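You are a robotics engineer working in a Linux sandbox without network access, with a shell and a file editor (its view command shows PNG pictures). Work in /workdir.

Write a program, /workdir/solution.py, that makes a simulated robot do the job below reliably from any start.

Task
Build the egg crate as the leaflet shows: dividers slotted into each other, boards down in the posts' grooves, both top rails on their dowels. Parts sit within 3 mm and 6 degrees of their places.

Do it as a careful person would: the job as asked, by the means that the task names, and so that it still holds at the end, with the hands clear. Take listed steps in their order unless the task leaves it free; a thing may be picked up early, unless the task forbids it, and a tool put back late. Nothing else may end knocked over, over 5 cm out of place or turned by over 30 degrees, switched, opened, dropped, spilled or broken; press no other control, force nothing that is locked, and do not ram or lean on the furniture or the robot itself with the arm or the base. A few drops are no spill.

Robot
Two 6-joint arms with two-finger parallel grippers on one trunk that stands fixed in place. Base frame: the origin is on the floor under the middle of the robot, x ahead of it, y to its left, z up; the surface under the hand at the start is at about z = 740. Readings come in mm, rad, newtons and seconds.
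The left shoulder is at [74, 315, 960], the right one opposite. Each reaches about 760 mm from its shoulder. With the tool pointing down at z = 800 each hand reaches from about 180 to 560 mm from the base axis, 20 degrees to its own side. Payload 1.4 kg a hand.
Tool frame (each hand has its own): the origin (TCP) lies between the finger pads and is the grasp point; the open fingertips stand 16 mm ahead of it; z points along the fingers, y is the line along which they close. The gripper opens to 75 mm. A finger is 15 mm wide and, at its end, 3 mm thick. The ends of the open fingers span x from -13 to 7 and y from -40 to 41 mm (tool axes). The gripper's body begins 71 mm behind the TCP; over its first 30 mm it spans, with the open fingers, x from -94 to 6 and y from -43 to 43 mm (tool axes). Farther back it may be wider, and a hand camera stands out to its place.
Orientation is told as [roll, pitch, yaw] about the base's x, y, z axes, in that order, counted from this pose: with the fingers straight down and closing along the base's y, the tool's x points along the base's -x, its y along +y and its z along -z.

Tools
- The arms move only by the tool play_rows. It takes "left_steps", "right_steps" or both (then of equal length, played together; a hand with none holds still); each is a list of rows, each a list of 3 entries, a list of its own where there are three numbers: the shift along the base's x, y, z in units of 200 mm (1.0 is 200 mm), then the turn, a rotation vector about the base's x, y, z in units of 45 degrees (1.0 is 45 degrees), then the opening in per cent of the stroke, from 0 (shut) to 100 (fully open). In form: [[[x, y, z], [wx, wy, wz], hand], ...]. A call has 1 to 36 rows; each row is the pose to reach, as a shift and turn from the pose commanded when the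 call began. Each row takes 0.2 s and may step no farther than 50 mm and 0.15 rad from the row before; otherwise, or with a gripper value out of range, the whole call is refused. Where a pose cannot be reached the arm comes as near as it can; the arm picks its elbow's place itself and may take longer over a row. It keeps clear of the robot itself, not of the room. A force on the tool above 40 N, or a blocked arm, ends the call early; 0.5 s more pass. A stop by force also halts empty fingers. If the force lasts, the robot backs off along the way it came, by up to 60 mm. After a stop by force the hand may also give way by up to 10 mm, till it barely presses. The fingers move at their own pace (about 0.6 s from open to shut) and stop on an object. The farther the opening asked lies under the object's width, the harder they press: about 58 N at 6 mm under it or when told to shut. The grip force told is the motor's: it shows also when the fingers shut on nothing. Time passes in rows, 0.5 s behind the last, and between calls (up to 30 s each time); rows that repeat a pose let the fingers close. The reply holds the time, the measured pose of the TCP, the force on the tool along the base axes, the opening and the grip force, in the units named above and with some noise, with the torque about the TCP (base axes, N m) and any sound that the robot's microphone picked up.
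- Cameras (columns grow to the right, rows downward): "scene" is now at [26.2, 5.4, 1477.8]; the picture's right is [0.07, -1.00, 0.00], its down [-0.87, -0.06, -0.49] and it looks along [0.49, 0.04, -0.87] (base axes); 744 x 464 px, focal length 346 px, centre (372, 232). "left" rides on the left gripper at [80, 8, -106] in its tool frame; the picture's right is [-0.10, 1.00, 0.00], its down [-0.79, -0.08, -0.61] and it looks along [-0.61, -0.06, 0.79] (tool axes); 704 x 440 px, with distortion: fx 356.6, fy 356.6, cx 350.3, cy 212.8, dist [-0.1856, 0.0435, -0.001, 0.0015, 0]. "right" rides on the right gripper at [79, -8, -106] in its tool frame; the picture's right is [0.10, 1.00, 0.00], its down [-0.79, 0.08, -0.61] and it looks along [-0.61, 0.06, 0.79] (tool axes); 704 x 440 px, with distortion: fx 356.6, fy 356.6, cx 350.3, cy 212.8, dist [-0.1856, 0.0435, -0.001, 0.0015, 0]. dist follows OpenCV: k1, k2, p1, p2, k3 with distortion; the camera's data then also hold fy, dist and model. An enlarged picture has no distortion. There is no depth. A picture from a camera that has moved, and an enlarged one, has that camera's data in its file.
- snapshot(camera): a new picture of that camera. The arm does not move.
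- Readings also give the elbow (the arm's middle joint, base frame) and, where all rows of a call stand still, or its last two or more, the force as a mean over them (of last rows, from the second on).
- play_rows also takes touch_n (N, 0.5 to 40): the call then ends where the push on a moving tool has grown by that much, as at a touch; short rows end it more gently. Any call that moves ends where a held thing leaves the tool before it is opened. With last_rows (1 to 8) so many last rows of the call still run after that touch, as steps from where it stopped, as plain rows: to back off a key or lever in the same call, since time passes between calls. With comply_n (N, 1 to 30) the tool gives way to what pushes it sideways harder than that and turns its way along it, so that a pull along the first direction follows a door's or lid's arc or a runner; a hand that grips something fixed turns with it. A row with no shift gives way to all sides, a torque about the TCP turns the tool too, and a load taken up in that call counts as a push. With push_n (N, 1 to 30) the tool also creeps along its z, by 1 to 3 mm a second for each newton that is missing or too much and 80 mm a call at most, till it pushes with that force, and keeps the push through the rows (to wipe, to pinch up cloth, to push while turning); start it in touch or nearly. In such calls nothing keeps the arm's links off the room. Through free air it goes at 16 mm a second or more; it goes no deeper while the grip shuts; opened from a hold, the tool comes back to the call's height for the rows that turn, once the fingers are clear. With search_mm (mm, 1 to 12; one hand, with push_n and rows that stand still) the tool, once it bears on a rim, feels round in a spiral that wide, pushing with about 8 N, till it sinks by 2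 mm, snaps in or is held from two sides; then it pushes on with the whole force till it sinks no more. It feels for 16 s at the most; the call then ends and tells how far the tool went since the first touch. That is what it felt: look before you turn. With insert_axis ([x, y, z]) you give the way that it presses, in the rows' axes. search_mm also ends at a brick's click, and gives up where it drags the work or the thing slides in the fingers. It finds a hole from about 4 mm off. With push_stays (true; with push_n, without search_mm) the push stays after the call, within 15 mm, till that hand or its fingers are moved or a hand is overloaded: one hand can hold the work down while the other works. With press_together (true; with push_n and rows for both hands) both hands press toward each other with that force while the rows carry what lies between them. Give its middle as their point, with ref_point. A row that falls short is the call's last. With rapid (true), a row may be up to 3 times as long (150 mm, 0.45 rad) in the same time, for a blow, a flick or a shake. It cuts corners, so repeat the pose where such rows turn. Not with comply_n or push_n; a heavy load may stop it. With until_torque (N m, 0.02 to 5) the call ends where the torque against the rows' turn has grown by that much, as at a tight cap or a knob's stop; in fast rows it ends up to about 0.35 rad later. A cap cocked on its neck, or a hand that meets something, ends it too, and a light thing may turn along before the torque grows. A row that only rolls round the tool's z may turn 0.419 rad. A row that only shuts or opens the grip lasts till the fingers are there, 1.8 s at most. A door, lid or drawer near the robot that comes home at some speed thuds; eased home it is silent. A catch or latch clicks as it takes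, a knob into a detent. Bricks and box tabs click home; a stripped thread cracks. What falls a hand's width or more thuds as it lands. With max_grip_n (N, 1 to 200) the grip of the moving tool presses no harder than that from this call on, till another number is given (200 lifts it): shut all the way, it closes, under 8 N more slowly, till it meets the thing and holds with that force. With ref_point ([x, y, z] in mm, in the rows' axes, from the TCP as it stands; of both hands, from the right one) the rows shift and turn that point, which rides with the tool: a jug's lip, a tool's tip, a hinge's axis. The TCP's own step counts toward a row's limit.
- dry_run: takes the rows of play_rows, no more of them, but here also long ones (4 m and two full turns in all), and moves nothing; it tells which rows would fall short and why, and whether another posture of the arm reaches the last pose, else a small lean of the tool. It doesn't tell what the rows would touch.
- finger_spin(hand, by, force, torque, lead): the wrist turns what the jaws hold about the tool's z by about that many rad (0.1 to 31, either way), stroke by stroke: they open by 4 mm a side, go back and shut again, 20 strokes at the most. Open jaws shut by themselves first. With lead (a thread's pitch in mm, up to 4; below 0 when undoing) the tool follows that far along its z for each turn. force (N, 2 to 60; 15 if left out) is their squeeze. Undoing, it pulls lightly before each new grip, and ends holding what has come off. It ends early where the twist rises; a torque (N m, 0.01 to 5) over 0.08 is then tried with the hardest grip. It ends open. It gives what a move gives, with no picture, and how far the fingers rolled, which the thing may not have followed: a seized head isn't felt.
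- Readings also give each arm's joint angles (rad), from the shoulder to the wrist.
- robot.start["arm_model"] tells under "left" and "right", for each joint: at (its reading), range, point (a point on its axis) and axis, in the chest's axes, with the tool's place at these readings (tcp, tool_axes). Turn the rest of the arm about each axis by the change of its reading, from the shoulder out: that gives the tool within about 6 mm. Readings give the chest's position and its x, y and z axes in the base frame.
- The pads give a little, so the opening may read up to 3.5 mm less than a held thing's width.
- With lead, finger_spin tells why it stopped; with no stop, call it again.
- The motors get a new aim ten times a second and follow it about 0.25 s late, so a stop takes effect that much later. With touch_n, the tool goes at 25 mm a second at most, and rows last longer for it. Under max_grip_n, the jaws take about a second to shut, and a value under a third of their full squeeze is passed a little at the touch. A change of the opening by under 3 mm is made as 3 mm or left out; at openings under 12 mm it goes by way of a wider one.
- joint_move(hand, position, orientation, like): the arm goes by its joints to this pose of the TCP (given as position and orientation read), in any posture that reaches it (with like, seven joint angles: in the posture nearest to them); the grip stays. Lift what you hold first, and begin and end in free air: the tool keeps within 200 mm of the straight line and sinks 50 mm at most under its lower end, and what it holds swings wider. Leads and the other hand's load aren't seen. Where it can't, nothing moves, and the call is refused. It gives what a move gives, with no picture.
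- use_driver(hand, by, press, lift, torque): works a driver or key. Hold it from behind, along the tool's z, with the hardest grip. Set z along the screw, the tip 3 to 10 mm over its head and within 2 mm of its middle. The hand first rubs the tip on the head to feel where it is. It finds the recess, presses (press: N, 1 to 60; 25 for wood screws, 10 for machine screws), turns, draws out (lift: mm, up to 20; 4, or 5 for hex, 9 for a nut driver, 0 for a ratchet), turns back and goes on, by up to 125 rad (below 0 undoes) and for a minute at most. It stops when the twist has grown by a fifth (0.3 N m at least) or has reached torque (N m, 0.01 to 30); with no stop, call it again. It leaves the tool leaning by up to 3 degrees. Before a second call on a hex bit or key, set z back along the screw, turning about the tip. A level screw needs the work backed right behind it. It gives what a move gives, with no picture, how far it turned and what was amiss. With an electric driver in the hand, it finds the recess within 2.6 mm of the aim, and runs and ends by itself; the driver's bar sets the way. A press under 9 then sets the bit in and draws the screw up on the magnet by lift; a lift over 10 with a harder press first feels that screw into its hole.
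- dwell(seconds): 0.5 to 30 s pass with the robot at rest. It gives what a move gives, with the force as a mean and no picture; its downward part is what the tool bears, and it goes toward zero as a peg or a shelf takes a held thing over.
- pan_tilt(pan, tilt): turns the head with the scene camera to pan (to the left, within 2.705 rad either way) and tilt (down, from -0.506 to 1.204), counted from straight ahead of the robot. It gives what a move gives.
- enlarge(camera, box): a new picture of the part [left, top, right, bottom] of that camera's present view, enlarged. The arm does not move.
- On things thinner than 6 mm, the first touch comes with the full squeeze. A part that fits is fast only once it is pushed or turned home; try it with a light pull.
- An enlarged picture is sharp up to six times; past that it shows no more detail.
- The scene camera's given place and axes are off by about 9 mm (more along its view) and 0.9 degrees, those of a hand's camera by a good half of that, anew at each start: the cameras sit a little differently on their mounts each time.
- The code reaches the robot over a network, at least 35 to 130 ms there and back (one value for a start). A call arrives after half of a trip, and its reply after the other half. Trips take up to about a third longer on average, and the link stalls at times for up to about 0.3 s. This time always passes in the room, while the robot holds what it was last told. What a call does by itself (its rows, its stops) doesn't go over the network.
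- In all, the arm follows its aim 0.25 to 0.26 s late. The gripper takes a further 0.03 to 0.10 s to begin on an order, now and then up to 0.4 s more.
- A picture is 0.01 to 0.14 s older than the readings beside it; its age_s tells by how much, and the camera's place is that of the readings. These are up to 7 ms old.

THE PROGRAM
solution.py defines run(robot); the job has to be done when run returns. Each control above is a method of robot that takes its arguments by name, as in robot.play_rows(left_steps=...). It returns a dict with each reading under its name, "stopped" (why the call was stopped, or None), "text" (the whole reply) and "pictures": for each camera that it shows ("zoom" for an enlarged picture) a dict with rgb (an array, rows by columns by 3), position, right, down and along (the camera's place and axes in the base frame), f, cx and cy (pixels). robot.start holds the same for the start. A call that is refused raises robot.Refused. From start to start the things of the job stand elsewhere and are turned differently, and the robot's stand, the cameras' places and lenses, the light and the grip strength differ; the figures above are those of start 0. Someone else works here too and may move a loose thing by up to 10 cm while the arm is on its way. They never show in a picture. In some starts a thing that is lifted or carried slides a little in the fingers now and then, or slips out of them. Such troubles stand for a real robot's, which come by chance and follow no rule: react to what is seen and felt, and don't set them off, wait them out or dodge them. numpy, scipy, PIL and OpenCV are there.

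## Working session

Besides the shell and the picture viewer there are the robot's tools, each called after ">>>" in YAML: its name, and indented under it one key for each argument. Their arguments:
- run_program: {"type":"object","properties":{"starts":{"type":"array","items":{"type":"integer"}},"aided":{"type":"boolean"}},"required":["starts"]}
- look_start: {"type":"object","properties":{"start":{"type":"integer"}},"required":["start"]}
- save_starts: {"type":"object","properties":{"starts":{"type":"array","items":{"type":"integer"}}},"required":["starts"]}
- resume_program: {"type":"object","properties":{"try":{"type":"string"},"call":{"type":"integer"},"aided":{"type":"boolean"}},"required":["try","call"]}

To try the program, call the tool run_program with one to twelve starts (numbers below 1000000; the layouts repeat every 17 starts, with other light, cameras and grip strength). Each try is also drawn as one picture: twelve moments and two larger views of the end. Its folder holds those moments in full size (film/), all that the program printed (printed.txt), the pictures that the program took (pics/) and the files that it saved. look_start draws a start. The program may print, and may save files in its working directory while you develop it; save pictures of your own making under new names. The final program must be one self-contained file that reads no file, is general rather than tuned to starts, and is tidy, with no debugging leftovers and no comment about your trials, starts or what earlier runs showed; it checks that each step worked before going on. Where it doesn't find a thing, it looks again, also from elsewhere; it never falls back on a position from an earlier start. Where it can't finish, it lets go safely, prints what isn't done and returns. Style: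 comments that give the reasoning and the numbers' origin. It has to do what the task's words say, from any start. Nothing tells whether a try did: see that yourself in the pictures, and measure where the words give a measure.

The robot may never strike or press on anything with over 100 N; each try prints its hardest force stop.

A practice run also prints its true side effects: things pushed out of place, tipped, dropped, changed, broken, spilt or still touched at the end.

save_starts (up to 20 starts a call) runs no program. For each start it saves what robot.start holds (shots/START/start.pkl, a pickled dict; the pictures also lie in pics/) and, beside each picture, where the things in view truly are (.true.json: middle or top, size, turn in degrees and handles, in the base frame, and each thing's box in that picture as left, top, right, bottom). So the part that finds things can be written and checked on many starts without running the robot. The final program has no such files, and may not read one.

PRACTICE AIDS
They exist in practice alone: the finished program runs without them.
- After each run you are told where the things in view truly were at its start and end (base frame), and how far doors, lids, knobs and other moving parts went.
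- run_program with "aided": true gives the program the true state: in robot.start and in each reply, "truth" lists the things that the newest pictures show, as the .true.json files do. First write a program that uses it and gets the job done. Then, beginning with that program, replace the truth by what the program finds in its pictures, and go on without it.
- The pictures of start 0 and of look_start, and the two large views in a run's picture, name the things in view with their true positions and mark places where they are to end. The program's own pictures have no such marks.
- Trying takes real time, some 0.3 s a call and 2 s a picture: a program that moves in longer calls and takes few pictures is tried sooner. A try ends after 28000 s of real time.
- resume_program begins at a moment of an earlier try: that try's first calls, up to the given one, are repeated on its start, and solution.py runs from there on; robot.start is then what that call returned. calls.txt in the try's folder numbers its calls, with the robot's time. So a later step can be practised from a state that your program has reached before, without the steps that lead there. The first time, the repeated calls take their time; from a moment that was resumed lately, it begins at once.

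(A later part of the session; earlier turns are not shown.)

```bash
cd /workdir && cat src/50_bench.py src/70_job.py
```

```text
# ----------------------------------------------------------------------------
# What is where: the arms, the cameras and the things, kept up to date from pictures
# ----------------------------------------------------------------------------
class Changed(Halt):
    """The pictures don't show a thing where it was."""


def corners(thing, margin=0.0):
    boxes = thing.shape.boxes
    return apply(thing.world, box_points(boxes[:, 0].min(0) - margin, boxes[:, 1].max(0) + margin, 1e3))


def outline_balls(thing, step=10):
    """Points on the edges of a thing's box, in its own axes, as balls of no size."""
    boxes = thing.shape.boxes
    return np.pad(box_points(boxes[:, 0].min(0), boxes[:, 1].max(0), step), ((0, 0), (0, 1)))


class Bench:
    def __init__(self, robot):
        self.robot, self.rng = robot, np.random.default_rng(0)
        self.left, self.right = self.arms = Arm(robot, "left"), Arm(robot, "right")
        self.left.partner, self.right.partner = self.right, self.left
        self.things, self.marks = [], []
        self.floor = self.head = self.open_table = None
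        self.wide = {arm.name: View(robot.start["pictures"][arm.name], arm.camera) for arm in self.arms}
        # The plate that carries the arms may overhang the table.
        self.trunk = Frame(np.eye(4), Shape().solid((-300, -520, 800), (160, 520, 865)))

    def family(self, thing):
        return [t for t in self.things if t.rides_on(thing)]

    def strangers(self, *frames):
        return [t for t in self.things if not any(t.rides_on(frame) for frame in frames)]

    # -- pictures
    def view(self, arm=None, points=None):
        """A picture from a hand or the head, enlarged on the points if there are any, the arms masked."""
        name, camera = (arm.name, arm.camera) if arm else ("scene", self.head)
        if points is None:
            picture = self.robot.snapshot(camera=name)["pictures"][name]
        else:
            size, uv = self.wide[name].size, self.wide[name].project(points)
            half = np.clip((np.ptp(uv, axis=0) / size).max(), 1 / 6, 0.98) * size / 2
            centre = np.clip((uv.min(0) + uv.max(0)) / 2, half + 1, size - half - 1)
            box = np.r_[centre - half, centre + half].round(1).tolist()
            picture = self.robot.enlarge(camera=name, box=box)["pictures"]["zoom"]
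        view = View(picture, camera)
        self.mask(view)
        return view

    def mask(self, view):
        view.blind = np.zeros(view.size[::-1], np.uint8)
        for arm in self.arms:
            frames, own = arm.links(arm.q), view.camera is arm.camera
            lumps = [apply(frames[6], finger_corners(arm.width, side, rows))
                     for side in (-1, 1) for rows in ([0, 1], [1, 2], [2, 3, 4, 5])]
            lumps += [apply(frames[link], points) for link, points in (COVERS[:1] if own else COVERS)]
            margin = 1.2 if own else 2 + np.sqrt(np.trace(arm.hand_doubt()[:3, :3]))
            for lump in lumps:
                local = apply(inv(view.camera.world), lump)
                local = local[local[:, 2] > 20]
                if len(local) > 2:
                    hull = cv2.convexHull(view.pixels(local).round().astype(np.int32))
                    cv2.fillConvexPoly(view.blind, hull, 1)
                    cv2.polylines(view.blind, [hull], True, 1, int(2 * margin * view.f[0] / local[:, 2].mean()) + 1)

    def look(self, views, *wanted):
        """Fits the hands and the things to the views. The wanted things have to show, each near where it was."""
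        shown = [t for t in self.things if any(view.faces(corners(t, 20)) for view in views)]
        screens = shown + [self.trunk]
        arms = [arm for arm in self.arms if arm.held or any(view.camera is arm.camera for view in views)]
        free = {arm.hand: arm.hand_doubt() for arm in arms}
        for thing in shown:
            if thing in wanted or thing.parent is self.floor:
                free[thing] = thing.doubt + thing.wander
            elif thing.parent is None:
                free[thing] = thing.doubt + thing.wander / (1 if any(t.rides_on(thing) for t in wanted) else 25)
        before = {frame: frame.local for frame in free}
        means = {frame: local if getattr(frame, "place", None) is None else frame.place for frame, local in before.items()}
        widened = dict.fromkeys(free, 1)
        standing = [t for t in shown if not any(t.rides_on(arm.hand) for arm in arms)]
        for arm in arms:
            hunt([view for view in views if view.camera is arm.camera], standing, screens, arm.hand, free[arm.hand],
                 self.rng)
        self.marks, doubts = fit(views, shown, screens, free, (3, 1.5, 1), means)
        # What fits badly, and always what is held, is sought farther afield, and stays there if it fits better.
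        for widen in (1, 12):
            found = False
            for frame in sorted(free, key=lambda f: f.parent is not None):
                count, share = support(self.marks, frame)
                watched = frame in wanted or frame not in shown
                if count > 15 and (share < (0.72 if widen == 1 else 0.6 if watched else 0.45)
                                   or widen == 1 and any(frame is arm.held for arm in arms)):
                    loose = (free[frame] + (doubt(2, 0.5) if frame not in shown else frame.wander)) * widen
                    if self.seek(views, shown, screens, frame, loose):
                        found, widened[frame] = True, 4 * widen
                        means[frame] = frame.local
            if found:
                self.marks, doubts = fit(views, shown, screens, {f: C * widened[f] for f, C in free.items()},
                                         (2, 1), means)
        missing = [t for t in wanted if not self.shows(t)]
        if missing or any(len(m.uv) > 60 and support([m])[1] < 0.35 for m in self.marks):
            for frame in free:
                frame.local = before[frame]
            raise Changed(f"the {missing[0].name} is not where it was" if missing else "things have moved")
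        for arm in arms:
            arm.learn(doubts[arm.hand], widened[arm.hand])
        for thing in shown:
            if thing in free and thing.place is None:
                thing.doubt = doubts[thing]

    def seek(self, views, shown, screens, frame, loose):
        """Tries a frame all over its covariance; tells whether it has found a clearly better pose."""
        start = frame.local
        own = [view for view in views if view.camera.rides_on(frame)]
        bodies = [t for t in shown if t.rides_on(frame) != bool(own)]
        views = own or views
        old = merit(fit(views, bodies, screens, {frame: loose}, (1,))[0], frame)
        frame.local = start
        hunt(views, bodies, screens, frame, loose, self.rng, tries=800)
        marks, _ = fit(views, bodies, screens, {frame: loose}, (2, 1))
        if merit(marks, frame) > old + 3 + 0.03 * support(marks, frame)[0]:
            return True
        frame.local = start
        return False

    def shows(self, thing):
        count, share = support(self.marks, thing)
        return count >= 15 and share > 0.45

    # -- the first look round
    def find_kit(self):
        """Finds the floor, the racks with their parts and the rails, and the head camera's true place."""
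        for pan, tilt in ((0, 0.98), (0.12, 0.9), (-0.12, 1.06)):
            self.robot.pan_tilt(pan=pan, tilt=tilt)
            self.robot.dwell(seconds=0.5)
            picture = self.robot.snapshot(camera="scene")["pictures"]["scene"]
            self.head, self.things = Frame(given_pose(picture)), []
            wide = self.wide["scene"] = View(picture, self.head)
            self.mask(wide)
            survey, shares = Survey(wide), []
            for kind in [FLOOR, *RACKS, RAIL, RAIL]:
                thing = Thing(kind, flat(0, 0, FLOOR_TOP if kind is FLOOR else TABLE))
                family = [thing] + [Thing(stocked, local, thing) for stocked, local in kind.stock]
                for part in family[1:]:
                    # A post has little play in its block; a board can slide and lean in its ribs.
                    part.doubt = doubt((0.5, 0.5, 0.1), (0.5, 0.5, 2)) if part.kind is POST else doubt(
                        (2, 0.4, 0.1), (2, 0.1, 0.3))
                    part.wander = part.doubt / 2
                shares.append(search(survey, thing, family, self.things, self.rng) / (0.7 if kind is RAIL else 0.42))
                self.things += family
            if min(shares) > 1:
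                break
        else:
            raise Halt("the kit could not be found")
        self.floor = self.things[0]
        tops = [t for t in self.things if t.parent is None]
        views = [self.view(None, np.vstack([corners(t, 15) for t in self.family(top)])) for top in tops[:4]]
        # The known sizes and the level table give the camera's height and lean.
        free = {self.head: doubt(10, 1), **{t: sliding(30, 5) for t in tops}}
        fit([wide], self.things, self.things, free, (2, 1))
        fit([wide] + views, self.things, self.things, free, (4, 2, 1))
        for post in (t for t in self.things if t.kind is POST):
            self.turn_to_fit(post, views)
        self.marks, _ = fit([wide] + views, self.things, self.things, free, (1.5, 1))
        self.open_table = Survey(wide).open_table(self.things)

    def turn_to_fit(self, post, views):
        """Colour doesn't tell which way a post's grooves face; the edges do."""
        options = []
        for local in [post.local @ flat(0, 0, 0, k * QUARTER) for k in range(4)]:
            post.local = local
            marks = [Marks(view, [post], self.things, pitch=3) for view in views]
            marks = [m for m in marks if len(m.uv)]
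            for m in marks:
                m.search(3)
            count, share = support(marks)
            options.append((count * (share - 0.55), local))
        post.local = max(options, key=lambda option: option[0])[1]

    def find_fingers(self, arm, views):
        """The camera sits some millimetres off its given place on the hand; the fingers' outline tells where."""
        fingers = Frame(np.eye(4), fingers_shape(arm.width), arm.hand)
        loose, given = doubt((4, 4, 7), 0.1), arm.camera.local
        for view in views:
            view.blind = None
        hunt(views, [fingers], [], arm.camera, loose, self.rng)
        marks, _ = fit(views, [fingers], [], {arm.camera: loose}, (3, 1.5, 1), {arm.camera: given})
        for view in views:
            self.mask(view)
        return support(marks)[1]
# ----------------------------------------------------------------------------
# The job
# ----------------------------------------------------------------------------
# Half the distance between the two points at which a part meets its guides, and what it meets there.
SPAN = {LONG: CLIP_X, CROSS: CLIP_Y, POST: 7, SIDE: SIDE.half, END: END.half, RAIL: POST_Y}
MATES = {LONG: FLOOR, CROSS: LONG, POST: FLOOR, SIDE: POST, END: POST, RAIL: POST}
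# How far a part may sit off its place within its play: mm along, degrees about its axes.
PLAYS = {LONG: ((1.5, 0.3, 0.1), (2.5, 0.1, 0.2)), CROSS: ((0.7, 0.7, 0.15), (1, 0.15, 0.8)),
         POST: ((0.3, 0.3, 0.15), (0.6, 0.6, 2)), SIDE: ((0.5, 0.4, 0.15), (0.6, 0.1, 0.2)),
         END: ((0.5, 0.4, 0.15), (0.6, 0.1, 0.2)), RAIL: ((0.5, 0.5, 0.15), (0.5, 0.15, 0.3))}
HOVER = 3.5  # above a rim while lining up: the pulses scatter by about 1.5 mm in height


def gates(kind):
    """The poses, counted from its place, at which a part passes a rim on its way down."""
    if kind in (SIDE, END):
        # The grooves leave 0.5 mm at either end and have no chamfer that way. So one corner goes in
        # first, well inside its groove, and then lies against the post while the other follows.
        dip = rot(EY * 5.0 / kind.half)
        return [pose((-1.8, 0, POST_HEIGHT + 5), dip), pose((0.9, 0, POST_HEIGHT - 5), dip)]
    # Two dividers meet once at their edges and once more where the edges reach the slots' ends.
    return [pose(EZ * ENTRY[kind])] + [pose(EZ * (DIVIDER_HEIGHT - SLOT_DEPTH))] * (kind is CROSS)


def gauge(frame, points, shift, turn_deg, drift=np.zeros(3)):
    """For Arm.settle: the errors of points and of the turn of a frame on the tool, in its axes and in tolerances.

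    drift is the way that the points will go per mm of height, which is then no error."""
    R = frame[:3, :3]
    ways = (np.eye(3) - np.outer(drift * (1, 1, 0), EZ)) @ R.T / np.array(shift)[:, None]
    rows = [np.c_[ways, np.cross(point, ways)] for point in apply(frame, points)]
    return np.vstack(rows + [np.c_[np.zeros((3, 3)), R.T / np.array(turn_deg)[:, None] / DEG]])


class Job(Planner):
    # -- getting about
    def travel(self, arm, goal):
        if not arm.in_step:
            arm.synchronise()
        for leg in self.route(arm, drawn_in(goal)):
            if not arm.follow(leg):
                raise Halt(f"the {arm.name} arm met something on its way")

    def rest_angles(self, arm):
        """Out to the side, where the arm hides nothing from the head."""
        return arm.solve(tool_pose((230, 520 * arm.side, 950), 50 * DEG * arm.side, 0))

    def park(self, arm):
        if np.abs(arm.q - self.rest_angles(arm)).max() > 6 * DEG:
            self.travel(arm, self.rest_angles(arm))

    def watch(self, arm):
        goal = self.lookout(arm)
        if np.abs(arm.q - goal).max() > 6 * DEG:
            self.travel(arm, goal)
            self.look([self.view(arm), self.view(None, corners(self.floor))], self.floor)

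    def prepare(self):
        for arm in self.arms:
            arm.synchronise()
            arm.follow([self.rest_angles(arm)])
        self.find_kit()
        for arm in self.arms:
            # Three unlike poses, high enough for the first 30 mm of error, bring that down to a few.
            for x, y, z, heading, tilt in ((280, 220, 960, -20, 0), (380, 400, 950, -75, 5), (370, 130, 930, 20, 12)):
                self.travel(arm, arm.solve(tool_pose((x, y * arm.side, z), heading * arm.side * DEG, tilt * DEG)))
                view = self.view(arm)
                if z == 960:
                    self.find_fingers(arm, [self.wide[arm.name], view])
                self.look([view])
            self.park(arm)

    def study(self, arm, thing, *more, aside=False):
        """Looks at a thing from a hand and, enlarged, from the head and perhaps from the other hand."""
        points = np.vstack([corners(t, 20) for t in (thing, thing.parent or thing, *more) if t.shape])
        views = [self.view(arm), self.view(None, points)]
        if aside:
            views.append(self.view(arm.partner, points))
        self.look(views, thing, *more)

    # -- taking hold and letting go
    def grip(self, arm, thing, grasp):
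        grasps = GRASPS[thing.kind]
        width, take = grasps.width[grasp], grasps.take[grasp]
        measure = gauge(np.eye(4), [(0, 0, TIP / 2)], (2, 0.8, 1.2), (1.2, 2, 1))

        def target(back):
            return thing.world @ take @ pose(-EZ * back)

        arm.open_to(width + 2 * MARGIN)
        self.travel(arm, arm.solve(target(grasps.depth + 22)))
        self.study(arm, thing)
        for back in (grasps.depth + 5, 0):
            arm.glide(target(back))
            arm.settle(target(back), measure / 2, 4)
            self.study(arm, thing)
        if arm.settle(target(0), measure, 6) > 4:
            raise Halt(f"the fingers did not get round the {thing.name}")
        arm.open_to(0)
        # The pads give by up to 3.5 mm.
        if not max(width - 4.5, 1) < arm.width < width + 2:
            raise Halt(f"the fingers closed to {arm.width:.1f} mm on the {thing.name}")

    def pick(self, move):
        arm, part, grasps = move.arm, move.part, GRASPS[move.part.kind]
        self.grip(arm, part, move.grasp)
        # The pads square the part up; within their plane it stays as it was, and may slide later.
        hold = grasps.hold[move.grasp]
        offset = twist_between(np.eye(4), inv(arm.hand.world) @ part.world @ grasps.take[move.grasp])
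        part.parent, part.place, arm.held = arm.hand, None, part
        part.local = nudge(np.eye(4), offset * (1, 0, 1, 0, 1, 0)) @ inv(hold)
        part.doubt = doubt((2, 0.5, 2), (0.4, 2, 0.4), hold)
        part.wander = doubt((2, 0.05, 2), (0.05, 2, 0.05), hold)
        for _ in range(2):
            arm.follow(drawn_in(arm.line(arm.hand.world, shifted(arm.hand.world, EZ * 12))), 40)
        self.study(arm, part)

    def let_go(self, arm):
        arm.open_to(arm.width + 1 + 2 * MARGIN)
        arm.held = None

    def withdraw(self, arm, depth):
        arm.follow(drawn_in(arm.line(arm.hand.world, arm.hand.world @ pose(-EZ * (depth + 20)))), 60)

    # -- putting a part in
    def seat(self, kind, place, gate):
        """A gate over a place, in the room, shifted and turned with the parts that form it."""
        T = self.floor.world @ place
        mates = [t for t in self.things if t.kind is MATES[kind] and t.place is not None]
        if not mates:
            return T @ gate
        offsets = []
        for end in (-SPAN[kind], SPAN[kind]):
            point = apply(place, (end, 0, SLOT_DEPTH if kind is CROSS else ENTRY[kind]))
            mate = min(mates, key=lambda t: np.linalg.norm(t.place[:2, 3] - point[:2]))
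            offsets.append((apply(mate.local @ inv(mate.place), point) - point) @ place[:3, :3])
        x, y, _ = np.mean(offsets, 0)
        if kind is CROSS and gate[2, 3] < ENTRY[kind]:
            # It is in their slots by now, and slides the long dividers to where it belongs.
            return T @ flat(x, 0, 0) @ gate
        return T @ flat(x, y, 0, (offsets[1][1] - offsets[0][1]) / (2 * SPAN[kind])) @ gate

    def heights(self, part, goal):
        """How far the two guided points of a part are above where a pose has them."""
        ends = np.outer((-1, 1), EX * SPAN[part.kind])
        return (apply(part.world, ends) - apply(goal, ends))[:, 2]

    def line_up(self, arm, part, place, gate):
        """Settles just above a rim, so that the shoulder's pitch alone will take the part through it.

        Joints break free at different moments, so a straight start strays by more than the chamfers take."""
        kind = part.kind
        ends = np.outer((-1, 1), EX * SPAN[kind]) - EZ * TENON * (kind is POST)
        # Only the boards' grooves and the long dividers' clips leave the length free at first.
        shift = (1.0 if kind is LONG else 0.45, 0.5, 1.3)
        for attempt in range(5):
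            self.study(arm, part, self.floor, aside=True)
            goal = self.seat(kind, place, gate)
            q = arm.solve(shifted(goal, -EZ * 0.7) @ inv(part.local))
            swing = point_slopes(arm.links(q), goal[:3, 3])[0, :, 1]
            above = arm.links(q + np.eye(6)[1] * (HOVER + 0.7) / swing[2])[-1]
            measure = gauge(part.local, ends, shift, (1.2, 1.5, 1.2), goal[:3, :3].T @ swing / swing[2])
            miss = twist_between(above, arm.hand.world)
            if np.abs(measure @ miss).max() < 1.15 + 0.1 * attempt:
                break
            if np.linalg.norm(miss[:3]) > 5:
                arm.glide(shifted(above, EZ * 1.5), 40)
            arm.settle(above, measure)
        return swing

    def lower(self, arm, part, goal, force=4.0):
        """Takes the held part down to a pose in short steps, pushing where its guides hold it back."""
        for _ in range(8):
            start = self.heights(part, goal).mean()
            if start < 2:
                break
            step = shifted(goal, EZ * max(start - 16, 0) * (start > 20))
            arm.glide(step @ inv(part.local), 40)
            if self.heights(part, step).mean() > 3:
                arm.glide(step @ inv(part.local), 40, push=arm.pressing(-EZ * force, part.world[:3, 3]))
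                arm.play([arm.q])
            if start - self.heights(part, goal).mean() < 1:
                break

    def pass_gate(self, arm, part, place, gate):
        for _ in range(4):
            swing = self.line_up(arm, part, place, gate)
            goal = self.seat(part.kind, place, gate)
            for _ in range(3):
                left = self.heights(part, goal).mean() + 3
                if left > 1:
                    arm.pulse(-np.eye(6)[1] * left / swing[2])
            self.lower(arm, part, shifted(goal, -EZ * 6))
            self.study(arm, part, self.floor, aside=True)
            if self.heights(part, goal).max() < -2:
                return
            arm.glide(shifted(goal, EZ * 5) @ inv(part.local), 40)
        raise Halt(f"the {part.name} does not go in")

    def insert(self, arm, part, place):
        kind, depth = part.kind, GRASPS[part.kind].depth
        rims = gates(kind)
        self.travel(arm, arm.solve(shifted(self.seat(kind, place, rims[0]), EZ * 16) @ inv(part.local)))
        for gate in rims:
            if gate is not rims[0] and kind is CROSS:
                self.lower(arm, part, shifted(self.seat(kind, place, gate), EZ * (HOVER + 1)))
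            self.pass_gate(arm, part, place, gate)
        goal = self.floor.world @ place
        if kind in (LONG, CROSS):
            self.lower(arm, part, shifted(goal, EZ * 3))
            for _ in range(3):
                self.study(arm, part, self.floor, aside=True)
                goal = self.floor.world @ place
                above = shifted(goal, EZ * 2.5) @ inv(part.local)
                measure = gauge(part.local, [(0, 0, 0)], (0.4, 0.8, 2), (1, 0.7, 0.8))
                if np.abs(measure @ twist_between(above, arm.hand.world)).max() < 1.2:
                    break
                arm.settle(above, measure, 6)
        for force in (3, 6, 10):
            self.lower(arm, part, goal, force)
            arm.play([arm.q + arm.pressing(-EZ * (force + 4), part.world[:3, 3])] * 2 + [arm.q])
            self.study(arm, part, self.floor, aside=True)
            goal = self.floor.world @ place
            if self.heights(part, goal).mean() < 1.2:
                break
        else:
            raise Halt(f"the {part.name} does not go home")
        part.attach(self.floor)
        part.place, part.doubt, part.wander = place, doubt(*PLAYS[kind]), doubt(*PLAYS[kind])
        self.let_go(arm)
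        for _ in range(3):
            self.study(arm, part, self.floor, aside=True)
            if kind is not LONG or abs(twist_between(place, part.local)[3]) < 2.5 * DEG:
                break
            # A long divider tips over in its clips at a breath. Within 4 degrees it rights itself.
            for opening in (kind.thickness + 3, kind.thickness + 3, kind.thickness + 2 * MARGIN):
                arm.open_to(opening)
        self.withdraw(arm, depth)
        self.study(arm, part, self.floor, aside=True)

    def build(self):
        for kind in LEAFLET:
            while self.vacant(kind):
                move = self.next_move(kind)
                if move is None:
                    raise Halt(f"no {kind.name} is in reach")
                self.watch(move.arm.partner)
                self.pick(move)
                self.insert(move.arm, move.part, move.place)


def run(robot):
    job = Job(robot)
    try:
        job.prepare()
        job.build()
        for arm in job.arms:
            job.park(arm)
    except Halt as why:
        print("Stopped:", why)
```

```bash
cd /workdir && cat src/60_plan.py; cat dev/hook.py dev/ev.py dev/lg.sh dev/st.py dev/ed.py dev/build.sh
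```

```text
# ----------------------------------------------------------------------------
# Planning: grasps, the order of the parts, where the work should lie, and the arms' ways
# ----------------------------------------------------------------------------
NEVER = 1000.0  # the cost of what cannot be done
MARGIN = 7.0  # between each open finger and the part


def grasp_pose(point, depth, heading, tilt):
    """The tool with its lowest corner depth under a point, and the pads' ends about that point."""
    back = (TIP - 6) * np.sin(tilt) * np.array([np.cos(heading), np.sin(heading), 0])
    return tool_pose(point - back + EZ * (TIP * np.cos(tilt) + 7 * abs(np.sin(tilt)) - depth), heading, tilt)


class Grasps:
    """Tool poses in a thing's axes: hold is square to its faces, take may lean off them to reach farther."""

    def __init__(self, spots, depth, leans=(0,)):
        rows = []
        for point, axis, width, cost in spots:
            for heading in (axis, axis + np.pi):
                for tilt in (-15, -8, 0, 8, 15, 22, 29, 35, 40, 45, 50):
                    hold = grasp_pose(np.array(point, float), depth, heading, tilt * DEG)
                    for lean in leans:
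                        # The lean tips the thing over a lower edge, which leaves the low finger no deeper.
                        pivot = flat(*point[:2], 0, axis)
                        take = pivot @ pose(EZ * abs(np.sin(lean * DEG)) * (width / 2 + MARGIN),
                                            rot(EX * lean * DEG)) @ inv(pivot) @ hold
                        rows.append((hold, take, width, cost + (tilt / 40) ** 2 + abs(lean) ** 0.5))
        self.hold, self.take, self.width, self.cost = (np.array(column) for column in zip(*rows))
        self.depth = depth


def part_grasps(kind, offsets, depth, leans=(0,)):
    """Off the middle, the weight turns a part in the pads, and one end of it is less well guided."""
    return Grasps([((x, 0, kind.height), axis, kind.thickness, (x / 50) ** 2)
                   for x in offsets for axis in ((0, QUARTER) if kind is POST else (0,))], depth, leans)


# The offsets keep the fingers off the slots and the dividers that cross. The ribs let a board lean by 5 degrees.
GRASPS = {LONG: part_grasps(LONG, (-26, 26), 22),
          CROSS: part_grasps(CROSS, (-7, 0, 7), 18, (0, -3, 3)),
          POST: part_grasps(POST, (0,), 26),
          SIDE: part_grasps(SIDE, (-26, 0, 26), 19),
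          END: part_grasps(END, (-13, 0, 13), 20, (0, -3, 3)),
          RAIL: part_grasps(RAIL, (-55, -28, 0, 28, 55), 10.5, (0, -7, 7, -14, 14)),
          # The floor is dragged by a pair of clips, a stand by an empty pair of ribs.
          FLOOR: Grasps([((a * CLIP_X, b * CLIP_Y, CLIP_HEIGHT), axis, width, cost)
                         for a, b in SIGNS for axis, width, cost in ((0, 14, 0), (QUARTER, 24, 0.5))], 7.5)}
GRASPS.update({rack: Grasps([((x, T[1, 3], 22), 0, kind.thickness + 17.4, (x / 30) ** 2 + abs(T[1, 3]) / 80)
                             for kind, T in rack.stock for x in (-30, 0, 30)], 11) for rack in RACKS[:2]})
# How far above its place a part first meets what guides it.
ENTRY = {LONG: CLIP_HEIGHT, CROSS: DIVIDER_HEIGHT, POST: TENON, SIDE: POST_HEIGHT, END: POST_HEIGHT, RAIL: DOWEL}


def turns(kind):
    """The ways round that a part may go into a place."""
    return [np.eye(4)] if kind is POST else [np.eye(4), flat(0, 0, 0, np.pi)]


def reach_cost(arm, tools, rise):
    """Grows as a joint nears its limit, at the tool poses or that much above them."""
    room = np.minimum(*(headroom(joints_for(arm.shoulder, shifted(tools, EZ * z)) - arm.errors[:6]) for z in (0, rise)))
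    return np.where(room > 2 * DEG, 2 * np.maximum(1 - room / (25 * DEG), 0) ** 2, NEVER)


def gap_cost(gap):
    return np.where(gap > 2, 3 * np.maximum(1 - gap / 12, 0) ** 2, NEVER)


def hand_gaps(tools, widths, bodies, which=None):
    """The open gripper's clearance from bodies at each tool pose (at those in which only)."""
    gaps = np.full(len(tools), 30.0)
    for width in set(widths):
        some = (widths == width) & (True if which is None else which)
        if some.any():
            gaps[some] = clearance(carried(tools[some], gripper_balls(width + 2 * MARGIN)), bodies, table=TABLE - 20)
    return gaps


def slide_path(start, goal, timing=1.0):
    """Poses from start to goal on the table; the turn comes early for a timing under 1 and late for one over it."""
    turn = wrap(yaw_of(goal) - yaw_of(start))
    return np.array([flat(*(start[:3, 3] + s * (goal - start)[:3, 3]), yaw_of(start) + turn * s ** timing)
                     for s in np.linspace(0, 1, 13)])


def footprint(thing, family):
    """The outlines of a thing and of all that rides on it, in its own axes."""
    return np.vstack([carried(inv(thing.world) @ part.world, outline_balls(part, 20)) for part in family])


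class Move:
    """Which arm takes which part, by which of its kind's grasps, to which place on the floor."""

    def __init__(self, arm, part, grasp, place):
        self.arm, self.part, self.grasp, self.place = arm, part, grasp, place


class Planner(Bench):
    def loose(self, kind):
        return [t for t in self.things if t.kind is kind and t.place is None]

    def vacant(self, kind):
        taken = [t.place[:3, 3] for t in self.things if t.kind is kind and t.place is not None]
        return [place for place in kind.places if not any(np.allclose(place[:3, 3], p) for p in taken)]

    # -- parts
    def next_move(self, kind):
        """The first move of the cheapest order for all parts of a kind; None if none of them is in reach."""
        grasps, parts, places = GRASPS[kind], self.loose(kind), self.vacant(kind)
        ghosts = [Frame(place, kind.shape, self.floor) for place in places]
        others = [t for t in self.things if t not in parts] + [self.trunk]

        def costs(tools, rise, peers):
            reach = np.array([reach_cost(arm, tools, rise) for arm in self.arms])
            gaps = [hand_gaps(tools, grasps.width, bodies, reach.min(0) < NEVER) for bodies in [others] + peers]
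            return reach + gap_cost(gaps[0]), gap_cost(np.array(gaps[1:]))

        picks = [costs(part.world @ grasps.take, 20, [[p] * (p is not part) for p in parts]) for part in parts]
        puts = [[costs(ghost.world @ turn @ grasps.hold, ENTRY[kind] + 10, [[g] * (g is not ghost) for g in ghosts])
                 for turn in turns(kind)] for ghost in ghosts]

        @cache
        def cheapest(waiting, empty):
            options = [(NEVER * len(empty), None)]
            filled = [j for j in range(len(places)) if j not in empty]
            # The middle cross divider goes first: it ties the long ones together with the least leverage.
            for j in empty[:1] if kind is CROSS else empty:
                for i in waiting:
                    pick = grasps.cost + picks[i][0] + picks[i][1][list(waiting)].max(0)
                    rest = cheapest(tuple(k for k in waiting if k != i), tuple(k for k in empty if k != j))[0]
                    for turn, (put, blocked) in zip(turns(kind), puts[j]):
                        total = pick + put + blocked[filled].max(0, initial=0)
                        a, g = np.unravel_index(total.argmin(), total.shape)
                        if total[a, g] < NEVER:
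                            options.append((total[a, g] + rest, Move(self.arms[a], parts[i], g, places[j] @ turn)))
            return min(options, key=lambda option: option[0])

        return cheapest(tuple(range(len(parts))), tuple(range(len(places))))[1]

    def build_cost(self, floors):
        """What the rest of the job would cost in reach with the floor at each of these poses."""
        total, built = 0, [Frame(np.eye(4), FLOOR.shape)]
        for kind in LEAFLET:
            grasps, parts, places = GRASPS[kind], self.loose(kind), self.vacant(kind)
            square = np.flatnonzero(np.abs(grasps.take - grasps.hold).max((1, 2)) < 1e-6)
            hold, width = grasps.hold[square], grasps.width[square]
            table = np.full((len(parts), len(places), len(floors)), NEVER)
            for arm in self.arms:
                picks = np.array([reach_cost(arm, part.world @ hold, 20) for part in parts]).reshape(-1, len(hold))
                # A part that is out of reach will be brought to the nearer arm.
                for pick, part in zip(picks, parts):
                    if pick.min() >= NEVER and part.world[1, 3] * arm.side > 0:
                        pick[:] = 0
                for j, place in enumerate(places if (picks < NEVER).any() else []):
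                    for turn in turns(kind):
                        cost = picks + grasps.cost[square] + gap_cost(hand_gaps(shifted(place @ turn @ hold, EZ * FLOOR_TOP), width, [
                            Frame(shifted(b.world, EZ * FLOOR_TOP), b.shape) for b in built]))
                        some = np.flatnonzero(cost.min(0) < NEVER)
                        put = reach_cost(arm, floors[:, None] @ (place @ turn @ hold[some]), ENTRY[kind] + 10)
                        table[:, j] = np.minimum(table[:, j], (cost[:, None, some] + put).min(2, initial=NEVER))
            total = total + np.min([sum((table[i, j] for j, i in enumerate(order)), np.zeros(len(floors)))
                                    for order in permutations(range(len(parts)), len(places))], 0)
            built += [Frame(place, kind.shape) for place in kind.places]
        return total

    # -- sliding the floor or a stand
    def room_for(self, thing, poses):
        """The gap that a thing at each pose leaves to the table's edge and to all that cannot be lifted away."""
        balls = carried(poses, footprint(thing, self.family(thing)))
        fixed = [t for t in self.strangers(thing) if t.parent is not None or t.kind not in LEAFLET]
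        base = balls[:, balls[0, :, 2] < TABLE + 2, :3]
        return np.minimum(clearance(balls, fixed, table=0, enough=50), on_grid(self.open_table, base).min(1) + 5)

    def handle(self, thing, path):
        """The arm and the grasp that can follow the longest start of a path, and how many poses that is."""
        grasps, options = GRASPS[thing.kind], []
        tools = path[:, None] @ grasps.hold
        riders = [t for t in self.family(thing) if t is not thing]
        own = grasps.cost + gap_cost(hand_gaps(tools[0], grasps.width, riders))
        around = [t for t in self.strangers(thing) if t.parent is not None or t.kind not in LEAFLET] + [self.trunk]
        for arm in self.arms:
            cost = np.maximum.accumulate(reach_cost(arm, tools, 12) + own)
            for k in range(0, len(path), 2):
                cost[k:] += gap_cost(hand_gaps(tools[k], grasps.width, around, cost[k] < NEVER) - 5) / 3
            count = (cost < NEVER / 3).sum(0)
            best = (cost[count - 1, np.arange(len(count))] - 1.5 * count + NEVER * (count == 0)).argmin()
            options.append((count[best], -cost[count[best] - 1, best], arm, best))
        count, _, arm, grasp = max(options, key=lambda option: option[:2])
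        return arm, grasp, count

    def best_slide(self, thing, goals, worth):
        """The free path to the goal that is best by worth(goals), by its room and by the length of the way."""
        start = thing.world
        goals = np.concatenate([[start], goals])
        room = self.room_for(thing, goals)
        least = min(12, room[0] - 3)
        goals, room = goals[room > least], room[room > least]
        way = (np.linalg.norm((goals - start)[:, :2, 3], axis=1) / 150
               + np.abs(wrap(np.arctan2(goals[:, 1, 0], goals[:, 0, 0]) - yaw_of(start))) / (60 * DEG))
        cost = worth(goals) + 3 * np.maximum(1 - room / 45, 0) ** 2 + way + 2 * (way > 1e-6)
        for k in np.argsort(cost)[:300]:
            if cost[k] >= NEVER:
                break
            if k == 0:
                return goals[:1]
            for timing in (1, 2.5, 0.4):
                path = slide_path(start, goals[k], timing)
                if self.room_for(thing, path).min() > least and self.handle(thing, path)[2] > 4:
                    return path
        raise Halt(f"there is no room to bring the {thing.name} within reach")

    def floor_slide(self):
        """Both arms have to reach all round the crate, which they do only between them and near the robot."""
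        yaw = yaw_of(self.floor.world)
        goals = np.array([flat(x, y, FLOOR_TOP, yaw + wrap(a * DEG - yaw, np.pi)) for x in range(300, 521, 20)
                          for y in range(-80, 141, 20) for a in range(-105, 16, 15)])
        return self.best_slide(self.floor, goals, self.build_cost)

    def stand_slide(self, stand):
        grasps = [(inv(stand.world) @ t.world @ GRASPS[t.kind].hold, GRASPS[t.kind].cost)
                  for t in self.family(stand) if t is not stand]
        arm = self.left if stand.world[1, 3] > 0 else self.right
        goals = np.array([shifted(stand.world @ flat(0, 0, 0, a * DEG), (x, y, 0)) for x in range(-200, 1, 20)
                          for y in range(-120, 121, 20) for a in (-30, -15, 0, 15, 30)])
        return self.best_slide(stand, goals, lambda poses: sum(
            (reach_cost(arm, poses[:, None] @ tools, 30) + 4 * cost).min(1) for tools, cost in grasps))

    def in_the_way(self, thing, path):
        swept = carried(path, footprint(thing, self.family(thing)))
        return [t for t in self.strangers(thing) if t.parent is None and t.kind in LEAFLET
                and clearance(swept, [t], table=0).min() < 18]

    def lay_aside(self, part, swept):
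        """A move for a rail to a spot clear of the swept poses of a frame; its place is in the room."""
        grasps, around = GRASPS[part.kind], self.strangers(part) + [self.trunk]
        spots = np.array([flat(x, y, TABLE, a * DEG) for x in range(200, 541, 20) for y in range(-600, 601, 30)
                          for a in range(0, 360, 15)])
        balls = carried(spots, outline_balls(part, 30))
        edge = on_grid(self.open_table, balls[..., :3]).min(1)
        spots, balls = spots[edge > 20], balls[edge > 20]
        room = clearance(balls, around + swept, table=0, enough=70)
        # Out to the side it is in no one's way later; too far out the arm no longer reaches it.
        worth = 3 * (1 - room / 70) ** 2 + 1.5 * (1 - np.minimum(edge[edge > 20] / 60, 1)) + np.where(room > 25, 0, NEVER)
        worth += np.linalg.norm((spots - part.world)[:, :2, 3], axis=1) / 400 - np.abs(spots[:, 1, 3]) / 300
        options = []
        for arm in self.arms:
            tools = part.world @ grasps.take
            pick = grasps.cost + reach_cost(arm, tools, 20)
            pick += gap_cost(hand_gaps(tools, grasps.width, around, pick < NEVER))
            for g in np.argsort(pick)[:6]:
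                total = pick[g] + worth + reach_cost(arm, spots @ grasps.hold[g], 40)
                for k in np.argsort(total)[:5]:
                    tool = (spots[k] @ grasps.hold[g])[None]
                    gap = hand_gaps(tool, grasps.width[[g]], around)[0]
                    options.append((total[k] + gap_cost(gap - 8), Move(arm, part, g, spots[k])))
        cost, move = min(options, key=lambda option: option[0])
        if cost > NEVER / 2:
            raise Halt(f"there is no room to lay the {part.name} aside")
        return move

    # -- the arms' ways
    def body_balls(self, arm, q):
        frames = arm.links(q)
        hand = [gripper_balls(round(arm.width))]
        if arm.held:
            hand.append(carried(arm.held.local, outline_balls(arm.held)))
        return np.concatenate([carried(frames[6], np.vstack(hand)), arm_balls(frames)], -2)

    def gaps(self, arm, path):
        """The clearance of an arm, with what it holds, from everything else at each set of joint angles."""
        balls = self.body_balls(arm, path)
        other = arm.partner
        mine, its = balls[:, balls[0, :, 3] > 0], self.body_balls(other, other.q)
        its = its[its[:, 3] > 0]
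        apart = np.linalg.norm(mine[:, :, None, :3] - its[:, :3], axis=3) - mine[:, :, None, 3] - its[:, 3]
        return np.minimum(clearance(balls, self.strangers(arm.hand) + [self.trunk]), apart.min((1, 2)))

    def route(self, arm, goal):
        """Three legs of joint angles: straight up, over everything at the lowest level that will do, straight down."""
        ends = [(q, arm.links(q)[-1]) for q in (arm.q, goal)]
        options = []
        for level in range(780, 1061, 20):
            ladders = [np.vstack([q] + [drawn_in(arm.solve(shifted(T, EZ * z)))
                                        for z in np.arange(level - T[2, 3], 5, -20)[::-1]]) for q, T in ends]
            start, end = ladders[0][-1], ladders[1][-1]
            over = np.linspace(start, end, int(np.abs(end - start).max() / (3 * DEG)) + 3)
            short = 25 - self.gaps(arm, over).min()
            for ladder in ladders:
                gaps = self.gaps(arm, ladder)
                short = max(short, 3 * (min(gaps[0], 8) - 2 - gaps.min()))
            options.append((short, [ladders[0][1:], over[1:], ladders[1][-2::-1] if len(ladders[1]) > 1 else []]))
            if short <= 0:
                break
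        short, legs = min(options, key=lambda option: option[0])
        if short > 15:
            raise Halt(f"the {arm.name} arm has no free way")
        return [leg for leg in legs if len(leg)]

    def lookout(self, arm):
        """Joint angles at which the idle hand's camera sees the crate from the side, out of the other's way.

        The fingers leave only the top of its picture clear, which looks nearly along the tool."""
        options = []
        for azimuth in (90, 100, 110, 120):
            for distance in (290, 330):
                away = arm.side * azimuth * DEG
                place = self.floor.world[:3, 3] + distance * np.array([np.cos(away), np.sin(away), 0]) + EZ * 250
                tool = tool_pose(place, away + np.pi, 46 * DEG)
                q = arm.solve(tool)
                gap = clearance(self.body_balls(arm, q), self.strangers(arm.hand) + [self.trunk])
                options.append((reach_cost(arm, tool, 0) + gap_cost(gap - 15) - azimuth / 100 - distance / 200, q))
        return min(options, key=lambda option: option[0])[1]
# ---- development hooks: log file and overlays
import time as _time, traceback as _tb, sys as _sys, pickle as _pickle
np.set_printoptions(precision=2,suppress=True,linewidth=200)
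_L=open('log.txt','w'); _S={'n':0,'clock':0,'calls':0,'depth':0,'pulses':0}
def _log(*a):
    print('%4d %6.1f'%(_S['calls'],_S['clock']),' '*_S['depth'],*a,file=_L); _L.flush()
def _f(v): return '['+' '.join('%.1f'%x for x in np.ravel(v))+']'
def _tw(t): return _f(np.r_[t[:3],t[3:]/DEG])
def _draw(view,marks):
    im=np.ascontiguousarray(view.rgb[:,:,::-1]).copy()
    if view.blind is not None:
        b=view.blind>0; im[b]=im[b]*.8+(50,0,0)
    for m in marks:
        if m.view is view:
            for p,w in zip(m.uv,m.residuals(1.)[1]):
                cv2.circle(im,tuple((p*8).round().astype(int)),5,(0,255,0) if w>.15 else (255,0,255),-1,cv2.LINE_AA,3)
    return cv2.copyMakeBorder(im,0,max(0,470-im.shape[0]),0,0,0)[:470]
class _Robot:
    def __init__(s,r): s._r=r
    def __getattr__(s,k):
        v=getattr(s._r,k)
        if k in('start','Refused'): return v
        def f(**kw):
            _S['calls']+=1
            out=v(**kw); _S['clock']=out.get('clock',_S['clock']); _S['last']=out
            if out.get('stopped'): _log('STOPPED',k,out['text'][:300])
            elif k=='play_rows' and any(w in out['text'] for w in('thud','click','sound','short','hear')): _log('TEXT',out['text'][:300])
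            return out
        return f
def _wrap(cls,name,after=None,before=None):
    if not hasattr(cls,name): return
    f=getattr(cls,name)
    def g(self,*a,**k):
        c=before(self,*a,**k) if before else _log(name,*[getattr(x,'name',None) or getattr(getattr(x,'part',0),'name','') for x in a])
        _S['depth']+=1
        try: r=f(self,*a,**k)
        except Exception as e:
            _S['depth']-=1
            if after and name=='look': after(self,c,None,*a,**k)
            _log(name,'RAISED',type(e).__name__,e); raise
        _S['depth']-=1
        if after: after(self,c,r,*a,**k)
        return r
    setattr(cls,name,g)
def _b_look(self,views,*w,**k): return [a.hand.local for a in self.arms],[t.local for t in w],_time.time()
def _a_look(self,c,r,views,*w,**k):
    _S['n']+=1
    s='look#%d %.1fs'%(_S['n'],_time.time()-c[2])+''.join(' %d/%.2f'%support([m]) for m in self.marks)
    for a,T in zip(self.arms,c[0]):
        d=twist_between(T,a.hand.local)
        if np.abs(d).max()>0 and views[0].camera is a.camera: s+=' hand'+_tw(d)
    for t,T in zip(w,c[1]): s+=' %s %d/%.2f'%(t.name[:5],*support(self.marks,t))+(_tw(twist_between(T,t.local)) if t.parent is not None else _f(twist_between(T,t.local)[[0,1,5]]*(1,1,1/DEG)))
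    if w and _S.get('place') is not None and w[0].kind in LEAFLET and len(w)>1: s+=' AT'+_tw(twist_between(self.floor.world@_S['place'],w[0].world))
    _log(s)
    cv2.imwrite('look%03d.jpg'%_S['n'],np.hstack([_draw(v,self.marks) for v in views]),[cv2.IMWRITE_JPEG_QUALITY,88])
_wrap(Bench,'look',_a_look,_b_look)
_wrap(Bench,'seek',lambda self,c,r,v,s,sc,f,l:_log('  seek moved',f.name or 'hand',_tw(twist_between(c,f.local))) if r else 0,lambda self,v,s,sc,f,l:f.local)
def _b_ins(self,arm,part,place): _S['place']=place; _log('insert',part.name,_f(place[:2,3]))
_wrap(Job,'insert',None,_b_ins)
for _n in('pick','pass_gate','watch','park','let_go','drag','slide','recover','survey','put_down'): _wrap(Job,_n)
def _a_grip(self,c,r,arm,thing,g,*a,**k): _log('gripped',arm.width,'cost %.1f'%GRASPS[thing.kind].cost[g],'q',_f(arm.q/DEG))
_wrap(Job,'grip',_a_grip)
_wrap(Job,'lower',lambda self,c,r,arm,part,goal,*a,**k:_log('lowered',_f(c),'->',_tw(twist_between(goal,part.world))),lambda self,arm,part,goal,*a,**k:self.heights(part,goal))
def _b_pulse(self,c): _S['pulses']+=1; return self.q
_wrap(Arm,'pulse',lambda self,c,r,ch:_log('swing',_f(ch[1]/DEG*10),_f((self.q-c)/DEG*10)) if _sys._getframe(2).f_code.co_name!='settle' else 0,_b_pulse)
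_wrap(Arm,'settle',lambda self,c,r,goal,*a,**k:_log('settle',c[1],_S['pulses']-c[0],'pulses -> %.2f'%r,_tw(twist_between(goal,self.hand.world))),lambda self,goal,*a,**k:(_S['pulses'],_tw(twist_between(goal,self.hand.world))))
_wrap(Bench,'find_fingers',lambda self,c,r,arm,*a:_log('fingers',r,_tw(twist_between(c,arm.camera.local))),lambda self,arm,*a:arm.camera.local)
def _a_kit(self,c,r,*a):
    _log('kit',[(t.name,_f(np.r_[t.world[:2,3],yaw_of(t.world)/DEG]),'%.2f'%support(self.marks,t)[1]) for t in self.things if t.parent is None])
_wrap(Bench,'find_kit',_a_kit)
_wrap(Job,'prepare',lambda self,c,r:[_log(a.name,'errors',_f(a.errors[:12]/DEG),_tw(a.errors[12:18]),_tw(a.errors[18:])) for a in self.arms])
_run=run
def run(robot):
    t0=_time.time()
    try: _run(_Robot(robot))
    except Exception: _log(_tb.format_exc()); print(_tb.format_exc()[-700:])
    _log('END real %.0f s'%(_time.time()-t0))
import sys,re,glob
# ev.py run/start [from_call to_call]: event summary
for a in [x for x in sys.argv[1:] if '/' in x]:
    rng=[int(x) for x in sys.argv[1:] if '/' not in x]+[0,99999][len([x for x in sys.argv[1:] if '/' not in x]):]
    print('==',a); out=''
    for l in open(glob.glob('/workdir/runs/'+a.replace('/','_start'))[0]+'/log.txt'):
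        m=re.match(r' *(\d+) +([\d.]+) +(.*)',l)
        if not m: out+='\n'+l.rstrip(); continue
        c,t,r=int(m[1]),m[2],m[3]
        if not rng[0]<=c<=rng[1]: continue
        def sh(s): return re.sub(r'\b0\.','.',re.sub(r'-?\b0\.0\b','0',s))
        if r.startswith('pick'): out+=f'\n{c} {r}:'
        elif r.startswith('look#'):
            n=re.match(r'look#(\d+)',r)[1]
            if 'AT' in r: out+=f' #{n}'+sh(r.split('AT')[1])
            lo=[s for s in re.findall(r'\d+/(0\.\d+)',r) if float(s)<.55]
            if lo: out+=f' (#{n} low {min(lo)})'
        elif r.startswith('settle'):
            m=re.search(r'(\d+) pulses -> ([\d.inf]+)',r)
            if int(m[1])>5: out+=f' <{m[1]}p {m[2]}>'
        elif r.startswith('pass_gate') and 'RAISED' not in r: out+=' |G'
        elif r.startswith('swing'): out+=' v'
        elif r.startswith('let_go'): out+=' |L'
        elif r.startswith('gripped'): out+=' '+r.split(' q')[0][8:]
        elif r.startswith('seek'): out+=' {'+sh(r[11:])+'}'
        elif r.split()[0] in('lowered','grip','watch','park','insert','prepare','find_kit','kit','fingers','left','right') and 'RAISED' not in r: pass
        else: out+=f'\n  !{c} '+r[:200]
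    print(out)
#!/bin/bash
# lg.sh run/start [from] [to] : compact log
sed -n "${2:-1},${3:-9999}p" /workdir/runs/${1/\//_start}/log.txt | sed -E 's/^ *([0-9]+) +[0-9.]+ +/\1 /; s/ [0-9.]+s / /; s/-0\.0/0/g; s/0\.0\b/0/g; s/\b0\./\./g; s/ floor [0-9]+\/[0-9.]+//' | cut -c1-${W:-200}
import sys,cv2,numpy as np
# st.py run scale n1 n2 ... : stack look overlays
d=sys.argv[1]; s=float(sys.argv[2]); ims=[]
import glob
d=glob.glob('/workdir/runs/'+d.replace('/','_start'))[0]
for n in sys.argv[3:]:
    im=cv2.resize(cv2.imread(d+'/look%03d.jpg'%int(n)),None,fx=s,fy=s,interpolation=cv2.INTER_AREA); cv2.putText(im,n,(3,18),0,.6,(0,255,255),2); ims.append(im)
W=max(i.shape[1] for i in ims)
cv2.imwrite('/workdir/dev/a.png',np.vstack([cv2.copyMakeBorder(i,0,0,0,W-i.shape[1],0) for i in ims]))
def sub(p,*pairs):
    p='/workdir/'+p; s=open(p).read()
    for a,b in zip(pairs[::2],pairs[1::2]):
        assert s.count(a)==1,(p,a,s.count(a))
        s=s.replace(a,b)
    open(p,'w').write(s)
def between(p,a,b,new):
    """replace from the start of a up to (not including) b"""
    p='/workdir/'+p; s=open(p).read()
    assert s.count(a)==1,(p,a,s.count(a))
    i=s.index(a); j=s.index(b,i+1) if b else len(s)
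    open(p,'w').write(s[:i]+new+s[j:])
#!/bin/bash
# build.sh [extra files...] : solution.py from src/*.py (+ dev extras)
cd /workdir; : > solution.py
first=1
for f in src/*.py "$@"; do [ $first = 1 ] || printf '\n\n' >> solution.py; first=0; cat $f >> solution.py; done
python3 -m py_compile solution.py && wc -l solution.py
```

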